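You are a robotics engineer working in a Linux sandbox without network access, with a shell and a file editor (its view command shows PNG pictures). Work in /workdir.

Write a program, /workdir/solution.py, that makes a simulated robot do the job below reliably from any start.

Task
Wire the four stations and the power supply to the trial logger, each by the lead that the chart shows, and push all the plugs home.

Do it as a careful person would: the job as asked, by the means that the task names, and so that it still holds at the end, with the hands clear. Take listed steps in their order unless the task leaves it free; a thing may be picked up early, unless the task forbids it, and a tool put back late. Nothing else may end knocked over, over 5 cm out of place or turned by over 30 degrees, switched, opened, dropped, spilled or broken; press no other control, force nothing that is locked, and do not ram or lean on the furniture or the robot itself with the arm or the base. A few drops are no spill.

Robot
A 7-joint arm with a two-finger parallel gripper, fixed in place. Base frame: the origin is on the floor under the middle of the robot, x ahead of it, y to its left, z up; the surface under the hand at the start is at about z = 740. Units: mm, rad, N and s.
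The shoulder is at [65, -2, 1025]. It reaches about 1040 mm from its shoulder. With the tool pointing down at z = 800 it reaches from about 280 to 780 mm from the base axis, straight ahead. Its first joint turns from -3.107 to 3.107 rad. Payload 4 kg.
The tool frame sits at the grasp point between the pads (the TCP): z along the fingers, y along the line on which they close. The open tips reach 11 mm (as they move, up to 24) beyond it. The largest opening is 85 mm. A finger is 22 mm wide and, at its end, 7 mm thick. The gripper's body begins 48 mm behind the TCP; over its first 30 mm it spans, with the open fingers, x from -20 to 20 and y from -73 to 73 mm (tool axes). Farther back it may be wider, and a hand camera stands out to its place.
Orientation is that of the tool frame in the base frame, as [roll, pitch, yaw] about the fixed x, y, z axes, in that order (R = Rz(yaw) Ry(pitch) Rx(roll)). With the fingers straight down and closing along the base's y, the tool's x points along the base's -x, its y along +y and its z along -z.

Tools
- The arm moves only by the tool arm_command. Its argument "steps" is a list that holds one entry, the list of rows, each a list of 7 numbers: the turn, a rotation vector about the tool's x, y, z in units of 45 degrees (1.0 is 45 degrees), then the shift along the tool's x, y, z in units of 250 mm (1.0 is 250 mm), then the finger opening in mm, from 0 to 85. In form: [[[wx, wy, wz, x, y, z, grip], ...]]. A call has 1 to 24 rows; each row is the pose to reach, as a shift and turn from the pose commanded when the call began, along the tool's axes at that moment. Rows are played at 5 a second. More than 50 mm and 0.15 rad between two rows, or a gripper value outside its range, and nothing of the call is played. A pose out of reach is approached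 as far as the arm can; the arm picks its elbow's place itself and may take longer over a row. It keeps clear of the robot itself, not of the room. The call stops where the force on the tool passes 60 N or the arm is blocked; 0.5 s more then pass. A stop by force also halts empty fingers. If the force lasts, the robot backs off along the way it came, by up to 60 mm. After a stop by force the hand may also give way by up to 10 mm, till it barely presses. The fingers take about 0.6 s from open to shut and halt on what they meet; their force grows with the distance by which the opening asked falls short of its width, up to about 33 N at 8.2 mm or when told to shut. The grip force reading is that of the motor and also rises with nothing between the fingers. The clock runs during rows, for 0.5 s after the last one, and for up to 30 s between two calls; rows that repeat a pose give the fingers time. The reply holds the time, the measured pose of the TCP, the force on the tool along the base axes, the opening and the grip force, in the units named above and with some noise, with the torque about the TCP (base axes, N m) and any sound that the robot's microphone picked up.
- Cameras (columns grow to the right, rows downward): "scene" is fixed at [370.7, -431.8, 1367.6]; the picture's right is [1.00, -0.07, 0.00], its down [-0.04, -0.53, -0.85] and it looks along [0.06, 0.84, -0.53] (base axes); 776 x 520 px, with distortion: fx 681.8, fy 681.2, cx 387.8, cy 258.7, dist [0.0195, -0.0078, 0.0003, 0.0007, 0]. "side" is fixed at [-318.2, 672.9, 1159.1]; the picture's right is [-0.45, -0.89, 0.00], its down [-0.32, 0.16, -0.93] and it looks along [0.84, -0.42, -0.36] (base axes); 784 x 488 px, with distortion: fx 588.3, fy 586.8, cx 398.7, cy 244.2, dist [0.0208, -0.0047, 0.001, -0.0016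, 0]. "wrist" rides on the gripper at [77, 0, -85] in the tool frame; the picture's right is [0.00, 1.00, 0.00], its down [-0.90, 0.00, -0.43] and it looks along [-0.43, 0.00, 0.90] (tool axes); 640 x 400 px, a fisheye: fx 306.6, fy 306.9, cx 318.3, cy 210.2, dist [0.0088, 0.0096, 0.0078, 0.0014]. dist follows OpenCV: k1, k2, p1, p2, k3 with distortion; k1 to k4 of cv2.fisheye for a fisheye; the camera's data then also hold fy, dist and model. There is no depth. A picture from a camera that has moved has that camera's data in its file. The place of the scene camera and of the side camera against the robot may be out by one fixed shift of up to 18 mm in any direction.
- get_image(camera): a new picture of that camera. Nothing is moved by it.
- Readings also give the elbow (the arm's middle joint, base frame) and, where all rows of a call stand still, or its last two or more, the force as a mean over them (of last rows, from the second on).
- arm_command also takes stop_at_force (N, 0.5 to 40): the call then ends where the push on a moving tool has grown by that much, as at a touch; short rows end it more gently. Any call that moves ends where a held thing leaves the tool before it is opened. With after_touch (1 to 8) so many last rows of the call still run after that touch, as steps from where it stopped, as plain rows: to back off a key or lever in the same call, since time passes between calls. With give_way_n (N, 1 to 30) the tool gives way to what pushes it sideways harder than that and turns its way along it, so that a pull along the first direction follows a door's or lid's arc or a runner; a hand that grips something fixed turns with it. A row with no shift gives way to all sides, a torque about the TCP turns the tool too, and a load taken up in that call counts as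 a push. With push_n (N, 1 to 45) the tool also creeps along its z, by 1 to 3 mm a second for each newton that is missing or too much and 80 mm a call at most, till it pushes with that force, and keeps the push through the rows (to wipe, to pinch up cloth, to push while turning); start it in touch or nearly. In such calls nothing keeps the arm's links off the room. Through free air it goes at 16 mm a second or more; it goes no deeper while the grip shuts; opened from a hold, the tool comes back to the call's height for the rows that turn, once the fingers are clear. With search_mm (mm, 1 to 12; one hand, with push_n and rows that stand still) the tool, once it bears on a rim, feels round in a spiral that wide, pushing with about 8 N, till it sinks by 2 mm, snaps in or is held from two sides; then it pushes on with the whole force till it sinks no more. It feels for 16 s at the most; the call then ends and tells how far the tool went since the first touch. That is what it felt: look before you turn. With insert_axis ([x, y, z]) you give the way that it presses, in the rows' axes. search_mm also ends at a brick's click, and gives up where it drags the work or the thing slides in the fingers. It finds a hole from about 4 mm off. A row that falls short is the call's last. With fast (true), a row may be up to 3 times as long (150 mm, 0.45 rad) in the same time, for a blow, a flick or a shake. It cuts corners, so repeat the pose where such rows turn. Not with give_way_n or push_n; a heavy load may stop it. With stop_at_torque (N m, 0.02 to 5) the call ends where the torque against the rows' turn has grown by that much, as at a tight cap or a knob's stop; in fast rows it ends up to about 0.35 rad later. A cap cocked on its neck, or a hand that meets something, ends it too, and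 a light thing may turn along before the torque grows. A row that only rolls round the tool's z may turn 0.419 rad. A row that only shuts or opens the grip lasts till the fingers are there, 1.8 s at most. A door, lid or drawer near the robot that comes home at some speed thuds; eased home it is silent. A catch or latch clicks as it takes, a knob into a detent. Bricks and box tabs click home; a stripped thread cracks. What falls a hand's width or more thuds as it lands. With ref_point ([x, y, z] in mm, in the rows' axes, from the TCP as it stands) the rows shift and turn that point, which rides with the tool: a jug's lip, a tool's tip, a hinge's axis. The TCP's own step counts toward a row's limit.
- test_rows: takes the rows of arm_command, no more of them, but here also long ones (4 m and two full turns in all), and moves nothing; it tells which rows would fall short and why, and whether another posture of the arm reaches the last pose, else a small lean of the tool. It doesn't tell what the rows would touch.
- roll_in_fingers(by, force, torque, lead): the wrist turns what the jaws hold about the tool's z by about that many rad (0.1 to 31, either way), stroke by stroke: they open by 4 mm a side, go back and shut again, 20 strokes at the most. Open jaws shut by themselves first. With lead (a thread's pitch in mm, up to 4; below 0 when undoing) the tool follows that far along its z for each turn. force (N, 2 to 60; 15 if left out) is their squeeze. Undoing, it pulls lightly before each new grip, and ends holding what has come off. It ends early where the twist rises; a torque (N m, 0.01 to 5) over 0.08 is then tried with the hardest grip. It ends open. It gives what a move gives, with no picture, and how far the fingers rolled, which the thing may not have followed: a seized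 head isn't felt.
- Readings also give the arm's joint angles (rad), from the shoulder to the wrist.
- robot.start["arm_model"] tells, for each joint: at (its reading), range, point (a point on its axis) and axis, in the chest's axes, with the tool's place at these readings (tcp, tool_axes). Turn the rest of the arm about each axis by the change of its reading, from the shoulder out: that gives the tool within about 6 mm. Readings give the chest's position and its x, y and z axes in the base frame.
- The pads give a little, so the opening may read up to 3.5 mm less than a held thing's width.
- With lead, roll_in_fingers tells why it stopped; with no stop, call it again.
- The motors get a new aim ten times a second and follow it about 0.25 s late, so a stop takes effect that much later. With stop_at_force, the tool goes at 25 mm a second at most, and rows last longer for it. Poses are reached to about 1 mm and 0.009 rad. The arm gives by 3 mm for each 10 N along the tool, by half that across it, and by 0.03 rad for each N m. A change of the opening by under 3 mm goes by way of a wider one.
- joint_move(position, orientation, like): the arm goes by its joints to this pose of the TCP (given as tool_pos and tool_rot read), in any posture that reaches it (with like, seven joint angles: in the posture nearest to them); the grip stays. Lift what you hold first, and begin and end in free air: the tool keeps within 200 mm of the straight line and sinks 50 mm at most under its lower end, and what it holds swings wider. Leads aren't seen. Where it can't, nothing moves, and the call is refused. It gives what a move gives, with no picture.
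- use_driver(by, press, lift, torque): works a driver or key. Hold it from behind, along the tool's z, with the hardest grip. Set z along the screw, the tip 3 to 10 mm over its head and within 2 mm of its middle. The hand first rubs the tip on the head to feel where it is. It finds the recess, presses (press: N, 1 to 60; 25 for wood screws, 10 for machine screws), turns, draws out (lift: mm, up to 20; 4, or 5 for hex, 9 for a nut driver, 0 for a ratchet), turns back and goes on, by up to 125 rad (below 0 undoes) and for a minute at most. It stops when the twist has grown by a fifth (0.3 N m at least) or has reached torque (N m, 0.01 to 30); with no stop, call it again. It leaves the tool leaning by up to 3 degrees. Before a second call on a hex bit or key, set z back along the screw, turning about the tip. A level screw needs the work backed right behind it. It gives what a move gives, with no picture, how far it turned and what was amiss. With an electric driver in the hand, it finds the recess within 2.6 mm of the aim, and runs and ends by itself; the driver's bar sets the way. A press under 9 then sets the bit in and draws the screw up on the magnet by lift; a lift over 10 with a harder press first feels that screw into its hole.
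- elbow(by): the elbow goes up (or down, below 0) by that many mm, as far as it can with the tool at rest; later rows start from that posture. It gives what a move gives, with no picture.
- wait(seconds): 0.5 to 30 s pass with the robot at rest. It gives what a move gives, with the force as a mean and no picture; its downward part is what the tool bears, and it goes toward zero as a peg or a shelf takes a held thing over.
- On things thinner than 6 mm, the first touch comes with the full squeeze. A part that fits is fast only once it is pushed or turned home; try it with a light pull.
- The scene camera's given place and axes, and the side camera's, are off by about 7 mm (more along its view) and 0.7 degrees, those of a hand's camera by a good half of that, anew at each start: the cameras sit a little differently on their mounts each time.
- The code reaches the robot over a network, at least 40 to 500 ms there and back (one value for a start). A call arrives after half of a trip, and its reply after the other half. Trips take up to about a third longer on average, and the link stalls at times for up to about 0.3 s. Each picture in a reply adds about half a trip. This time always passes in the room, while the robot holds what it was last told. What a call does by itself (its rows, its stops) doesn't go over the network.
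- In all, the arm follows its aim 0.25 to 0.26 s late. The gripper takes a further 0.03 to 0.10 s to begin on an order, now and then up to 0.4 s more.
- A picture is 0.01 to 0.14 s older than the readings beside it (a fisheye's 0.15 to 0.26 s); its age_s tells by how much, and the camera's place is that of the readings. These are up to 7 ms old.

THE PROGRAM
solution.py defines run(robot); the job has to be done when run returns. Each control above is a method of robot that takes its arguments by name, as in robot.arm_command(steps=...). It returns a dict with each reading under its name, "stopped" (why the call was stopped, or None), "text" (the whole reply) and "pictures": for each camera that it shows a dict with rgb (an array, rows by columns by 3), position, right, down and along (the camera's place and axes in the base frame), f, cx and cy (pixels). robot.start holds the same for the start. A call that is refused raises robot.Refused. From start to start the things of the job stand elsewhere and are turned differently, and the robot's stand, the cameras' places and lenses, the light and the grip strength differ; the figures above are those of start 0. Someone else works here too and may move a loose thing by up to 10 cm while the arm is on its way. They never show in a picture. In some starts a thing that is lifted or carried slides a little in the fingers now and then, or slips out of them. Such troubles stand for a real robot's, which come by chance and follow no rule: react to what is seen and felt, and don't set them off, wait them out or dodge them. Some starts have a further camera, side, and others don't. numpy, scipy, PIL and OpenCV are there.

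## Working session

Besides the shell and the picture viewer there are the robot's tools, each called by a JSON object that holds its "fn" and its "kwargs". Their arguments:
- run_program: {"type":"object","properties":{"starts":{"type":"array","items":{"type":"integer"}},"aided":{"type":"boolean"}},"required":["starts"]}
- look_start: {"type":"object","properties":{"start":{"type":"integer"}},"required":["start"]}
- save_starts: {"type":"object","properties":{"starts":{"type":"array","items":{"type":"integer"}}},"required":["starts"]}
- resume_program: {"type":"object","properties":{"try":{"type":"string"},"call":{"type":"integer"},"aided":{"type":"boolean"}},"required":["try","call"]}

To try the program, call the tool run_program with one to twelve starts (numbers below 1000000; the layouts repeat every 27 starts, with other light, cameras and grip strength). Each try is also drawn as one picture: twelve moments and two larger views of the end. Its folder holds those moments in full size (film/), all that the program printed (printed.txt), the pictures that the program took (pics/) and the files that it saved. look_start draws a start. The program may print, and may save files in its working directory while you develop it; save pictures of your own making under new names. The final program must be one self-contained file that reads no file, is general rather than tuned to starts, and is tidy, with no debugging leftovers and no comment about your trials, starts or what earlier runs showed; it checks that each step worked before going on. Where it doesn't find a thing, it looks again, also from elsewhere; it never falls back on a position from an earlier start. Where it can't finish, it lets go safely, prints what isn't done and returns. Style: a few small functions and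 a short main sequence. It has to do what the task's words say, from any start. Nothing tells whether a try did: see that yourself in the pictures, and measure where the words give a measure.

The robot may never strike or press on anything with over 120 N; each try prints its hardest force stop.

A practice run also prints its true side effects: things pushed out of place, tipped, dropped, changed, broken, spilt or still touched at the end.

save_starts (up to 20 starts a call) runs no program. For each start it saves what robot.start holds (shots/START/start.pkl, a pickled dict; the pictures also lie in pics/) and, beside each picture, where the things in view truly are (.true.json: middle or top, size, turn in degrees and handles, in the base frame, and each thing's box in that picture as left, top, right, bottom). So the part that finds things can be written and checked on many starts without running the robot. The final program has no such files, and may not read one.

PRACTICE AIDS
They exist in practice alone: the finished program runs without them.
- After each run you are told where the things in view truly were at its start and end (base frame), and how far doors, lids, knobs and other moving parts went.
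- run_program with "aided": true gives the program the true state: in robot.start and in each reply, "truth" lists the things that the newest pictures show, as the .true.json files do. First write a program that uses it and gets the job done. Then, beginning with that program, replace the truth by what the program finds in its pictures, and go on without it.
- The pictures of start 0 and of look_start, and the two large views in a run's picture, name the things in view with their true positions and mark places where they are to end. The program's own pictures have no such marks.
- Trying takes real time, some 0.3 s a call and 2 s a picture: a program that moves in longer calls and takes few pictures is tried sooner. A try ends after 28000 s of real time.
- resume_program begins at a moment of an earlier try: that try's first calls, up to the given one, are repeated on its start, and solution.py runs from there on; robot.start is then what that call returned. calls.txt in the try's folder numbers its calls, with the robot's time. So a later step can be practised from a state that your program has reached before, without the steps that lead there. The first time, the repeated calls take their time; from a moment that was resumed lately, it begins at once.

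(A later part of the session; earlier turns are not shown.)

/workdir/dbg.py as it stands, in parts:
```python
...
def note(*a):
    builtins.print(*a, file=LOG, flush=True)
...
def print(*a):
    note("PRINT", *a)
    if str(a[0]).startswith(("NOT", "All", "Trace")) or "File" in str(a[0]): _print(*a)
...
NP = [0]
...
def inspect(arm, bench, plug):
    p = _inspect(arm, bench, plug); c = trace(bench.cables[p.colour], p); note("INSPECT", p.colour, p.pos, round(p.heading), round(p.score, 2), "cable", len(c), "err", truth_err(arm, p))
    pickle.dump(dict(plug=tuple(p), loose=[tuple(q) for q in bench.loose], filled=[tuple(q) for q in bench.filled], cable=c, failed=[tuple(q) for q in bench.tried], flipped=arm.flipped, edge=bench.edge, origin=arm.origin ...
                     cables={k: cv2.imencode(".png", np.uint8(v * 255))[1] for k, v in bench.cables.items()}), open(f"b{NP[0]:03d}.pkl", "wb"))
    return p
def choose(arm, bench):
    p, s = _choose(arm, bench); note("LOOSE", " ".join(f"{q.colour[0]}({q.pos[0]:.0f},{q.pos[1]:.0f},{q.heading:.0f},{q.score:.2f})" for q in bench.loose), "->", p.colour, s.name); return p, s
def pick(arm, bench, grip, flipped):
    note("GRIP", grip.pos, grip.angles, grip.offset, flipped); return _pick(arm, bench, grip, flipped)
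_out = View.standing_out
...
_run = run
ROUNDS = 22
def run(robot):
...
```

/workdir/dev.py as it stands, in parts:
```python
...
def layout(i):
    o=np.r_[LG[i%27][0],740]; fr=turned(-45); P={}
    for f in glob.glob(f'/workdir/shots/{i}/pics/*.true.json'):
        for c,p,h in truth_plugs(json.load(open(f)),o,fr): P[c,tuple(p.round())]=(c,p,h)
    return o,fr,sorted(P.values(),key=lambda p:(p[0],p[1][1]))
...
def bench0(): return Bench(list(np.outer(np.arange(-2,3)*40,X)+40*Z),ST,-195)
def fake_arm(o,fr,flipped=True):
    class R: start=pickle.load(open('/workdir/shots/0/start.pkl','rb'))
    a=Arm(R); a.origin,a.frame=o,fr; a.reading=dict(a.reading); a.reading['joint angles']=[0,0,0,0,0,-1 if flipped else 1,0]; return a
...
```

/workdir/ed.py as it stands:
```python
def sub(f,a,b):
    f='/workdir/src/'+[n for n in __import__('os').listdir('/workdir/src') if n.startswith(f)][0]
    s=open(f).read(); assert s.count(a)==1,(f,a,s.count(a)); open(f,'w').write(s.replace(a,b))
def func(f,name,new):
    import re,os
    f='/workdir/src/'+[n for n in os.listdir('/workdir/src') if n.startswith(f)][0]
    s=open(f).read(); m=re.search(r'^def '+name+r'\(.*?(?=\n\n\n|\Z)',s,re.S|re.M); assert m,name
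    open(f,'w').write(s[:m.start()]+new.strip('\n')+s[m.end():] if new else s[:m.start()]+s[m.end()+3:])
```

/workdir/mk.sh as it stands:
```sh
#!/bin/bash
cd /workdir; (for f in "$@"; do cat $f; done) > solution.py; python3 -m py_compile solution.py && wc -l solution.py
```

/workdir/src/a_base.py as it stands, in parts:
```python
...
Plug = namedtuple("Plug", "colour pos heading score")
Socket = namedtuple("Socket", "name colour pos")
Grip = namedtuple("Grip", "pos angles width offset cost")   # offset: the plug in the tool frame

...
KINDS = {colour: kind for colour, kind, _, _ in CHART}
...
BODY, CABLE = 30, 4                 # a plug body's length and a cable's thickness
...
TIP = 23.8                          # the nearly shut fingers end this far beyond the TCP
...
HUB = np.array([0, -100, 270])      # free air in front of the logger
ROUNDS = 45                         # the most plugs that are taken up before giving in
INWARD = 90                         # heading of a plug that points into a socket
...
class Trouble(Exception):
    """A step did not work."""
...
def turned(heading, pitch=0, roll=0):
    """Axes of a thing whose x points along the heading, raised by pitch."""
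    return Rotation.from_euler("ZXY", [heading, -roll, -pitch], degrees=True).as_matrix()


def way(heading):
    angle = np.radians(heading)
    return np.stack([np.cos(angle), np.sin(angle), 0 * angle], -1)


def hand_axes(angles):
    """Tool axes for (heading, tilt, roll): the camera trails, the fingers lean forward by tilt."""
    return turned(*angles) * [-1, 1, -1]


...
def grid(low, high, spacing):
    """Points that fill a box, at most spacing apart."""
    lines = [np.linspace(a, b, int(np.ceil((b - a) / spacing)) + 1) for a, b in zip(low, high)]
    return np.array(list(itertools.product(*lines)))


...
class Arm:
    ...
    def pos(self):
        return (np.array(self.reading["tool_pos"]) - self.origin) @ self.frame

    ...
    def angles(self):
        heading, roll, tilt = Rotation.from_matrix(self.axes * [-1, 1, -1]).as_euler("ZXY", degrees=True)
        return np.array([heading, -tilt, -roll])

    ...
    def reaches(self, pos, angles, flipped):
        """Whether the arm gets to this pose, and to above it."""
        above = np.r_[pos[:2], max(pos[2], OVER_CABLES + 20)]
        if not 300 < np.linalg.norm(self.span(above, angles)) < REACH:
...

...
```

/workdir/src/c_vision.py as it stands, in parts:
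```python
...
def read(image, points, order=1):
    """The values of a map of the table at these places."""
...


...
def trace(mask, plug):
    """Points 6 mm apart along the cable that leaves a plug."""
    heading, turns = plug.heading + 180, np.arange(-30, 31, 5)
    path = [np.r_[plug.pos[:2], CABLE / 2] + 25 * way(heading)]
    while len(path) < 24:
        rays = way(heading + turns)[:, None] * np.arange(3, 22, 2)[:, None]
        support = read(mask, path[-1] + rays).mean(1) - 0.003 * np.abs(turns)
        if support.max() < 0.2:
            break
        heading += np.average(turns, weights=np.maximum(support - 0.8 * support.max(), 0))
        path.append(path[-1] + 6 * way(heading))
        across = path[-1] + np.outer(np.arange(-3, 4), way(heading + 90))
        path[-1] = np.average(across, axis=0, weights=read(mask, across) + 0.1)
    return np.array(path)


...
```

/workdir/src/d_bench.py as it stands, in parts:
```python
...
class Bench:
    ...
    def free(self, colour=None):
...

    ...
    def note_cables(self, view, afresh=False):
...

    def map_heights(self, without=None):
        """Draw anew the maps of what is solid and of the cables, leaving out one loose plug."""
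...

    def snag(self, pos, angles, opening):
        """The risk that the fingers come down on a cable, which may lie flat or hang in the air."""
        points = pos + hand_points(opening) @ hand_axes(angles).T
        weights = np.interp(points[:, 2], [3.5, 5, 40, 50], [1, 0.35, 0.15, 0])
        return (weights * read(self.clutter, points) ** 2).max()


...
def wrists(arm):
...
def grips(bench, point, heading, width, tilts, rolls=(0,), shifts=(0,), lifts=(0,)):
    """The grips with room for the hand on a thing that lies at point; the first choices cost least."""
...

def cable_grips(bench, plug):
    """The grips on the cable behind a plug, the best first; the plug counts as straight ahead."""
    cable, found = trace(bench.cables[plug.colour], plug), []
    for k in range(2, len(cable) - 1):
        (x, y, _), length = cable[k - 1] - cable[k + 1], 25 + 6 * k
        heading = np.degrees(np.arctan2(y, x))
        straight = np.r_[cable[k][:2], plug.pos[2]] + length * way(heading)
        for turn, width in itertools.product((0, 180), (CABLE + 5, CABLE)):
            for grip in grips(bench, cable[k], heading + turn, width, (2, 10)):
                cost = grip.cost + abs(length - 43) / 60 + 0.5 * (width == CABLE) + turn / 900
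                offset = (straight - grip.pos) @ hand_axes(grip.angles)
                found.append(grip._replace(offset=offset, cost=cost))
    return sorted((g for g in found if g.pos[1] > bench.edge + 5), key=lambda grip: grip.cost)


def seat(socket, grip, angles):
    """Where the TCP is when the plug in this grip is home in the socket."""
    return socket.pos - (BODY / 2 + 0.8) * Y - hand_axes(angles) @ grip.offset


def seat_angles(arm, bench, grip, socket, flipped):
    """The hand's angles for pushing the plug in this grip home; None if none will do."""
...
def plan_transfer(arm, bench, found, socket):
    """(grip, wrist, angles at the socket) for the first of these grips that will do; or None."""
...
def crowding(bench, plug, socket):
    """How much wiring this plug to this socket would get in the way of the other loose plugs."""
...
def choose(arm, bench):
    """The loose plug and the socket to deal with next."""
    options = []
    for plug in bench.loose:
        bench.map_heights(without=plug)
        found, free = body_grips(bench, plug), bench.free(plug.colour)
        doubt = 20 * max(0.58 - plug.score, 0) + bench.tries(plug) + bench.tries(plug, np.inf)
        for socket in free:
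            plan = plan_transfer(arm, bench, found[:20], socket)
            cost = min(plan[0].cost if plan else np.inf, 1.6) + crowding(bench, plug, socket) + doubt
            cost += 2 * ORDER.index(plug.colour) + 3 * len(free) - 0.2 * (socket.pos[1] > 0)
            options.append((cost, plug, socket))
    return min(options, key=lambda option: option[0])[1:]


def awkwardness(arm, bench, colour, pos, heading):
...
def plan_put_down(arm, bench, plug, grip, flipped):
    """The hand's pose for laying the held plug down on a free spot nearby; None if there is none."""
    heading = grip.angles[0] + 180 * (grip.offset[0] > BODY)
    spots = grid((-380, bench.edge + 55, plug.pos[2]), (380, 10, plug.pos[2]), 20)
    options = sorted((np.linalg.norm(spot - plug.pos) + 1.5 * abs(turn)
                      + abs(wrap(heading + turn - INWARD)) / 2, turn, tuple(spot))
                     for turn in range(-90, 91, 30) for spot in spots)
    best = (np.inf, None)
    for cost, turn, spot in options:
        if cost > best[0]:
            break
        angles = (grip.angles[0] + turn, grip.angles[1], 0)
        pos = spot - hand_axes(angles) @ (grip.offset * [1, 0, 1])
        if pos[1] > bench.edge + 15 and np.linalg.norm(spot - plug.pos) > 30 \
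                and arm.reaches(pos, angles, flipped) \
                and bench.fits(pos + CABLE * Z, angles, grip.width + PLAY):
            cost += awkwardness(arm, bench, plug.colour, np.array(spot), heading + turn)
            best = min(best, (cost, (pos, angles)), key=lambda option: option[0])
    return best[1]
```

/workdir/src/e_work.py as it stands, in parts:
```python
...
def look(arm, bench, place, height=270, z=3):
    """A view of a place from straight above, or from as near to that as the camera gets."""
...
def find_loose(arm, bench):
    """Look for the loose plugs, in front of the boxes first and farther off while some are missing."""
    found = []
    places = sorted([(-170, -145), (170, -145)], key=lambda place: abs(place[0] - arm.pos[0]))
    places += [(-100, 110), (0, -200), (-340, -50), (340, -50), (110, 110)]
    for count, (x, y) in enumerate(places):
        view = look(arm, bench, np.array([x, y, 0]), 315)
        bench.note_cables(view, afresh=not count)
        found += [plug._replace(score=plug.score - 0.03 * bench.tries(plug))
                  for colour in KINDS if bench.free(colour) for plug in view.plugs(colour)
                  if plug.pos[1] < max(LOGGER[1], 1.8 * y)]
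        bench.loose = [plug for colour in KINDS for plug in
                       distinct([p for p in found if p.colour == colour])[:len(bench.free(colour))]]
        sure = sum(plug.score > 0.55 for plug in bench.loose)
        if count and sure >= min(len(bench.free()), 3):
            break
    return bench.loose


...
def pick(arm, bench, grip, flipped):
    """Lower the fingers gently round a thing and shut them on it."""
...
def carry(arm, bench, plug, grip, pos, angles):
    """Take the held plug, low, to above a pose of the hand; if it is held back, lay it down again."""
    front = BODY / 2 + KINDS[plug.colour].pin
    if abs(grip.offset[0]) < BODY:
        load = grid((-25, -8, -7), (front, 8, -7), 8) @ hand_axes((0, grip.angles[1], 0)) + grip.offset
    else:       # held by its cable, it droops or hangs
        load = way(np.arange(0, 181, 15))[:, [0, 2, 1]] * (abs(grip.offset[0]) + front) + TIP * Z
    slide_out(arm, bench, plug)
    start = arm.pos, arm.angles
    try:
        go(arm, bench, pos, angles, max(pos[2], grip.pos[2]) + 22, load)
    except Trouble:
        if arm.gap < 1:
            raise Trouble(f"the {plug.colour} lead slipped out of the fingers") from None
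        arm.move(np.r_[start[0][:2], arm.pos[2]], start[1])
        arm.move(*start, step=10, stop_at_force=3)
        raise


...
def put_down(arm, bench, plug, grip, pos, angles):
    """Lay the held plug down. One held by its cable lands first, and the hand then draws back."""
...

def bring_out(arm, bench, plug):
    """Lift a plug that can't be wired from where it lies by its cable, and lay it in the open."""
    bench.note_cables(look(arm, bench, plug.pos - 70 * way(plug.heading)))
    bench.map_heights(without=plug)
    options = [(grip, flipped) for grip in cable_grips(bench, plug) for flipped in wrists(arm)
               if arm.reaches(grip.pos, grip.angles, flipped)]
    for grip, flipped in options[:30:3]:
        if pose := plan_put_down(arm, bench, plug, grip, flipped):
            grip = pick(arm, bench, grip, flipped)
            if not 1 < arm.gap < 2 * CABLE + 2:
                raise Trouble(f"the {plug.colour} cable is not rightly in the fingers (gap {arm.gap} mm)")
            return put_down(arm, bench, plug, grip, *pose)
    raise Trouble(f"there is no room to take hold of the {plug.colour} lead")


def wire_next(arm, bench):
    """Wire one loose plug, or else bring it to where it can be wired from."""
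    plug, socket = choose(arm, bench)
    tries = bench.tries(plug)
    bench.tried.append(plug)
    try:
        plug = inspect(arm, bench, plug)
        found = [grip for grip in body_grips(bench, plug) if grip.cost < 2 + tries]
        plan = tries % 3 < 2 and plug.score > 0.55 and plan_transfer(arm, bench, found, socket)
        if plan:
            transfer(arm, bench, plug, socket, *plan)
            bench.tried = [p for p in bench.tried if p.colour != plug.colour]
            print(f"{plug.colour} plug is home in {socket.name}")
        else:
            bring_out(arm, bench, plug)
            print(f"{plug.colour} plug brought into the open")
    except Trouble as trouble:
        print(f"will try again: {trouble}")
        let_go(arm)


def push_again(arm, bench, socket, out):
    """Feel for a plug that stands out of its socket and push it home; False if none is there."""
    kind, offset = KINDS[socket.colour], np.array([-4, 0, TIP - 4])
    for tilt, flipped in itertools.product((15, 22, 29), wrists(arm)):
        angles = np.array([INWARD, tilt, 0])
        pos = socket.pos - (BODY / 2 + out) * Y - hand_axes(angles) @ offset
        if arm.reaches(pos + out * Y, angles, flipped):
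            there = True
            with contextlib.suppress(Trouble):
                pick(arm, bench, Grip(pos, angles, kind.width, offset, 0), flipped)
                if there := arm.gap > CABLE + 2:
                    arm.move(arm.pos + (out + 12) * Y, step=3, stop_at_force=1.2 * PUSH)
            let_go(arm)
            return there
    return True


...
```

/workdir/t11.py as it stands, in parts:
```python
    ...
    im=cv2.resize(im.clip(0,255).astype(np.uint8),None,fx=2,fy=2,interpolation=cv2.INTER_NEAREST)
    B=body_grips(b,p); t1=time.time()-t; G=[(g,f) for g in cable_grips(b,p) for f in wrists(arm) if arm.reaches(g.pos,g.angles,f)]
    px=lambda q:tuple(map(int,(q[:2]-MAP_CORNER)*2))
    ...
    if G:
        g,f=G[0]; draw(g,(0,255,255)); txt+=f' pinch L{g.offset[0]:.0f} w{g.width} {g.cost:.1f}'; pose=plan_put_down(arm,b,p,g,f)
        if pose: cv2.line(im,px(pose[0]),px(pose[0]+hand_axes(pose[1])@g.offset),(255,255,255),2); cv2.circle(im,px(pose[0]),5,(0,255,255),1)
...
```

View /workdir/view/a.png

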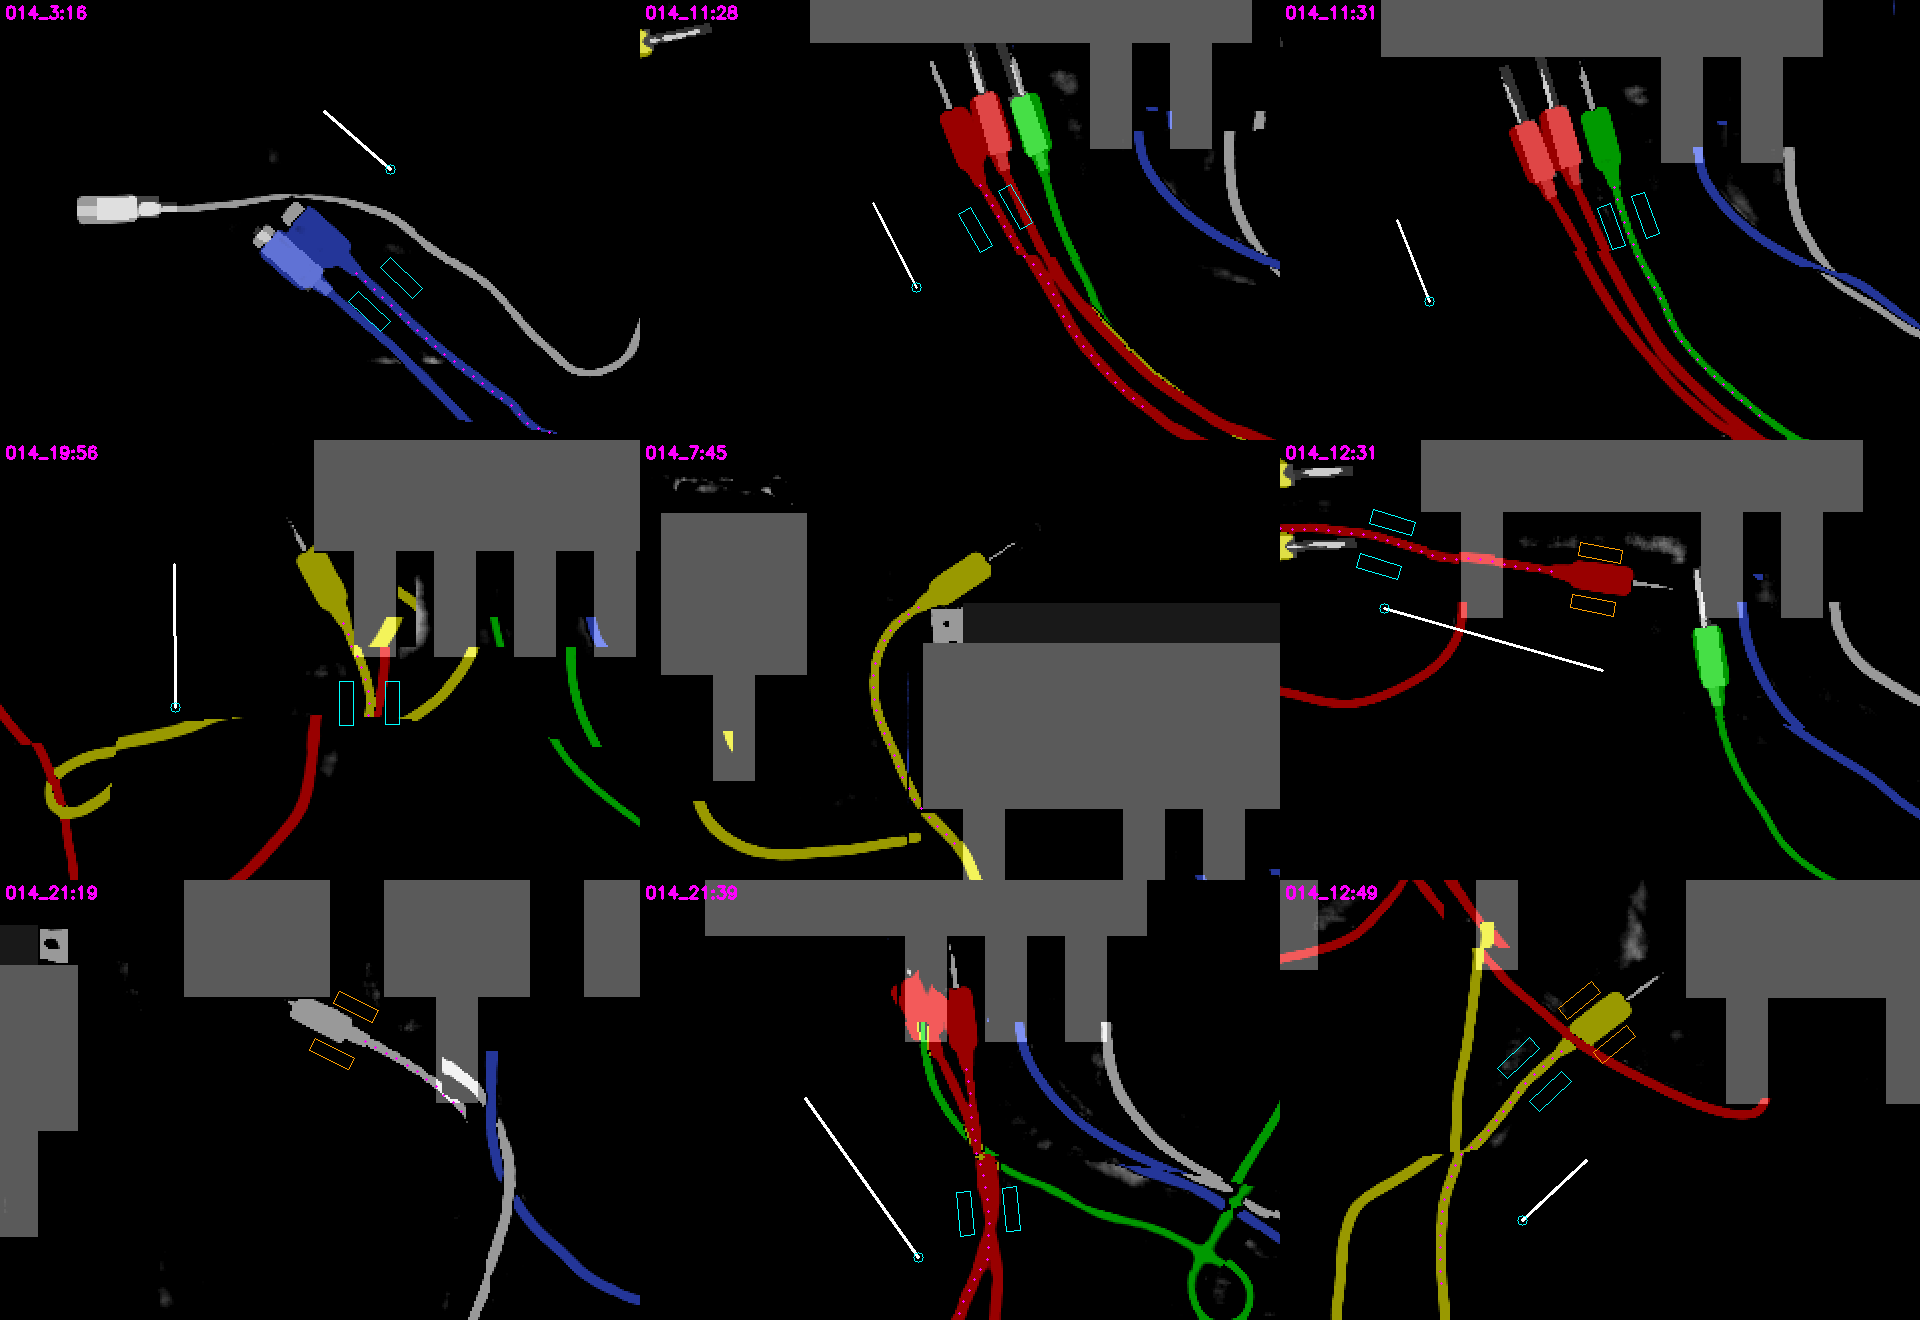

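```bash
cd /workdir && python3 - <<'E'
from ed import *
sub('a','''Grip = namedtuple("Grip", "pos angles width offset cost")   # offset: the plug in the tool frame''',
'''# offset: the plug in the tool frame; turn: 180 if the hand faces the other way than the plug
Grip = namedtuple("Grip", "pos angles width offset cost turn", defaults=(0, 0))''')
sub('c','len(path) < 24','len(path) < 36')
sub('d','''    def snag(self''','''    def crossed(self, colour, pos, heading, half_width):
        """Whether another lead than this one runs between fingers that stand at pos."""
        patch = pos + grid((-11, -half_width, 0), (11, half_width, 0), 1) @ turned(heading).T
        return any(np.mean(read(mask, patch) > 0.7) > 0.06
                   for other, mask in self.cables.items() if other != colour)

    def snag(self''')
func('d','body_grips','''
def body_grips(bench, plug, turn=0):
    """The grips on a plug's body where no other lead lies over it, the best first."""
    kind, ahead = KINDS[plug.colour], way(plug.heading)
    shifts = [shift * (-1 if turn else 1) for shift in (-2, -8, -13)
              if not bench.crossed(plug.colour, plug.pos + shift * ahead, plug.heading, 3)]
    rolls = (0, 7, -7, 13, -13) + (19, -19) * kind.round
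    found = grips(bench, plug.pos, plug.heading + turn, kind.width, (15, 8, 22, 29, 2), rolls,
                  shifts if plug.score > SURE else (), (0, CABLE))
    return sorted((grip._replace(turn=turn) for grip in found), key=lambda grip: grip.cost)
''')
func('d','cable_grips','''
def cable_grips(bench, plug):
    """The grips on the cable behind a plug, which counts as lying straight ahead of them."""
    cable = trace(bench.cables[plug.colour], plug)
    for k in range(2, len(cable) - 1):
        (x, y, _), length = cable[k - 1] - cable[k + 1], 25 + 6 * k
        heading = np.degrees(np.arctan2(y, x))
        straight = np.r_[cable[k][:2], plug.pos[2]] + length * way(heading)
        cost = abs(length - 43) / 60 + 2.5 * bench.crossed(plug.colour, cable[k], heading, 8)
        for turn, width in itertools.product((0, 180), (CABLE + 5, CABLE)):
            for grip in grips(bench, cable[k], heading + turn, width, (2, 10)):
                yield grip._replace(offset=(straight - grip.pos) @ hand_axes(grip.angles), turn=turn,
                                    cost=grip.cost + cost + 0.5 * (width == CABLE) + turn / 900)


def moving_grips(arm, bench, plug):
    """(grip, wrist) by which a plug can be moved elsewhere, the best first."""
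    found = [*cable_grips(bench, plug), *body_grips(bench, plug), *body_grips(bench, plug, 180)]
    return ((grip, flipped) for grip in sorted(found, key=lambda g: g.cost) for flipped in wrists(arm)
            if grip.pos[1] > bench.edge + 5 and arm.reaches(grip.pos, grip.angles, flipped))
''')
sub('a','''ROUNDS = 45''','''SURE = 0.55                         # a plug that matches better than this is seen whole
ROUNDS = 45''')
sub('d',"heading = grip.angles[0] + 180 * (grip.offset[0] > BODY)","heading = grip.angles[0] + grip.turn")
sub('d','''        for socket in free:
            plan = plan_transfer(arm, bench, found[:20], socket)
            cost = min(plan[0].cost if plan else np.inf, 1.6) + crowding(bench, plug, socket) + doubt
''','''        for socket in free:
            plan = plan_transfer(arm, bench, [grip for grip in found if grip.cost < 2], socket)
            if plan:
                cost = plan[0].cost
            else:
                cost = 1.2 + min(next((g.cost for g, _ in moving_grips(arm, bench, plug)), 6), 6) / 2
            cost += crowding(bench, plug, socket) + doubt
''')
func('e','bring_out','''
def bring_out(arm, bench, plug):
    """Take up a plug that can't be wired from where it lies, by its cable if need be, and lay it free."""
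    bench.note_cables(look(arm, bench, plug.pos - 70 * way(plug.heading)))
    bench.map_heights(without=plug)
    for grip, flipped in itertools.islice(moving_grips(arm, bench, plug), 0, 60, 3):
        if pose := plan_put_down(arm, bench, plug, grip, flipped):
            grip = pick(arm, bench, grip, flipped)
            if arm.gap < 1:
                raise Trouble(f"the fingers missed the {plug.colour} lead")
            return put_down(arm, bench, plug, grip, *pose)
    raise Trouble(f"there is no room to take hold of the {plug.colour} lead")
''')
sub('e',"plan = tries % 3 < 2 and plug.score > 0.55 and plan_transfer","plan = tries % 2 == 0 and plan_transfer")
sub('e',"plug.score > 0.55 for","plug.score > SURE for")
sub('e','''        load = grid((-25, -8, -7), (front, 8, -7), 8) @ hand_axes((0, grip.angles[1], 0)) + grip.offset
''','''        load = grid((-25, -8, -7), (front, 8, -7), 8) @ hand_axes((grip.turn, grip.angles[1], 0)) + grip.offset
''')
sub('e',"(abs(grip.offset[0]) + front) + TIP * Z","min(abs(grip.offset[0]) + front, 160) + TIP * Z")
sub('e',"Grip(pos, angles, kind.width, offset, 0)","Grip(pos, angles, kind.width, offset)")
E
sed -i 's/G=\[(g,f) for g in cable_grips(b,p) for f in wrists(arm) if arm.reaches(g.pos,g.angles,f)\]/G=list(itertools.islice(moving_grips(arm,b,p),1))/; s/pinch L{g.offset\[0\]:.0f} w/pinch {g.angles} L{g.offset[0]:.0f} w/' t11.py; python3 t11.py 014_3:16 014_11:28 014_11:31 014_19:56 014_7:45 014_12:31 014_21:19 014_21:39 014_12:49 014_21:61 014_1:47 014_24:43; cat > t4.py <<'E'
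from dev import *
for i in map(int,sys.argv[1:]) if sys.argv[1:] else range(27):
    o,fr,P=layout(i); o=o-fr@(6*Y); arm=fake_arm(o,fr); b=bench0(); t=time.time()
    b.loose=[Plug(c,np.r_[p[0],p[1]+6,KINDS[c].height/2],h,1) for c,p,h in P]; s=''
    while b.loose:
        p,k=choose(arm,b); b.map_heights(without=p); plan=plan_transfer(arm,b,body_grips(b,p),k)
        if plan:
            g,f,sa=plan; arm.reading['joint angles'][5]=-1 if f else 1
            s+=f" {p.colour[0]}{k.name[:1] if abs(k.pos[0])>100 else 'l'}{'' if f else '~'}"+(f"[{g.angles[1]:.0f},{g.angles[2]:.0f}]" if g.cost else '')+(f"r{sa[2]:.0f}" if sa[2] else '')
        else: s+=f" **{p.colour[0]}{k.name[:1]}({p.pos[0]:.0f},{p.pos[1]:.0f},{p.heading:.0f})"
        b.filled.add(k); b.loose=[q for q in b.loose if q is not p]
    print(i,f'{time.time()-t:.0f}s',s)
E
nproc; python3 t4.py 0 7 12 21
```

```text
014_3:16 trace 22  pinch [136.6   2.    0. ] L-43 w9 1.1 0.3s 0.7s
014_11:28 trace 36  pinch [119.8  10.    0. ] L-43 w9 2.7 0.1s 0.9s
014_11:31 trace 36  pinch [109.2   2.    0. ] L-43 w4 1.6 0.1s 0.9s
014_19:56 trace 9  pinch [90.4 10.   0. ] L-67 w9 4.1 0.1s 0.4s
014_7:45 trace 36  pinch [96.8 10.   0. ] L-215 w9 6.6 0.2s 0.8s
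014_12:31 trace 36  body [ -8.5   8.  -19. ] [-2.   0.  25.1] 0.8 pinch [171.5  15.   13. ] L2 w14 0.4 0.2s 0.9s
014_21:19 trace 11  body [153.2   2.   19. ] [-13.    0.   24.1] 1.7 pinch [153.2   2.   19. ] L-13 w14 1.7 0.2s 0.4s
014_21:39 trace 36  pinch [95.3  2.   0. ] L-97 w9 1.5 0.3s 1.2s
014_12:49 trace 36  body [38.7 15.   0. ] [-1.9  0.  25. ] 1.5 pinch [43.3  2.   0. ] L-43 w9 0.4 0.3s 0.9s
014_21:61 trace 36  pinch [92.3 10.   0. ] L-144 w9 2.4 0.2s 0.8s
014_1:47 trace 36  pinch [71.4 10.   0. ] L-37 w9 0.7 0.2s 0.8s
014_24:43 trace 36  pinch [76.  2.  0.] L-43 w9 0.4 0.1s 0.7s
2
0 8s  wl wP[8,13] bl bR gF~ gl~ rT~ rl~[8,-19] yl~ yR~[8,-19]
7 8s  wPr18 wl[8,19] bl[15,7] bR gF gl rT rl[8,-19] yl[2,0] yR[2,-7]r18
12 9s  wP wl[15,13] bR bl gF~ rl~ rT~[8,-19] gl~ yl~ yR~[15,-7]
21 7s  wl bR bl wP[15,7] gl~[15,13] gF~r10 rT~ rl~[15,-13] yR~ yl~[2,0]
```

```bash
cd /workdir && python3 - <<'E'
s=open('dbg.py').read()
a=s.index('    pickle.dump(dict(plug=tuple(p)'); b=s.index('def choose')
s=s[:a]+'''    dump(arm, bench, p); return p
def dump(arm, bench, p):
    pickle.dump(dict(plug=tuple(p), loose=[tuple(q) for q in bench.loose], filled=[tuple(q) for q in bench.filled], flipped=arm.flipped, edge=bench.edge, origin=arm.origin, frame=arm.frame,
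                     cables={k: cv2.imencode(".png", np.uint8(v * 255))[1] for k, v in bench.cables.items()}), open(f"b{NP[0]:03d}.pkl", "wb"))
_moving = moving_grips
def moving_grips(arm, bench, p):
    if sys._getframe(1).f_code.co_name == "bring_out": dump(arm, bench, p)
    return _moving(arm, bench, p)
'''+s[b:]
s=s.replace('note("GRIP", grip.pos, grip.angles, grip.offset, flipped)','note("GRIP", grip.pos, grip.angles, grip.offset, flipped, round(grip.cost, 1), grip.width)').replace('ROUNDS = 22','ROUNDS = 24')
open('dbg.py','w').write(s)
E
./mk.sh src/*.py dbg.py; python3 -m pyflakes solution.py 2>/dev/null | head
```

```text
1093 solution.py
```

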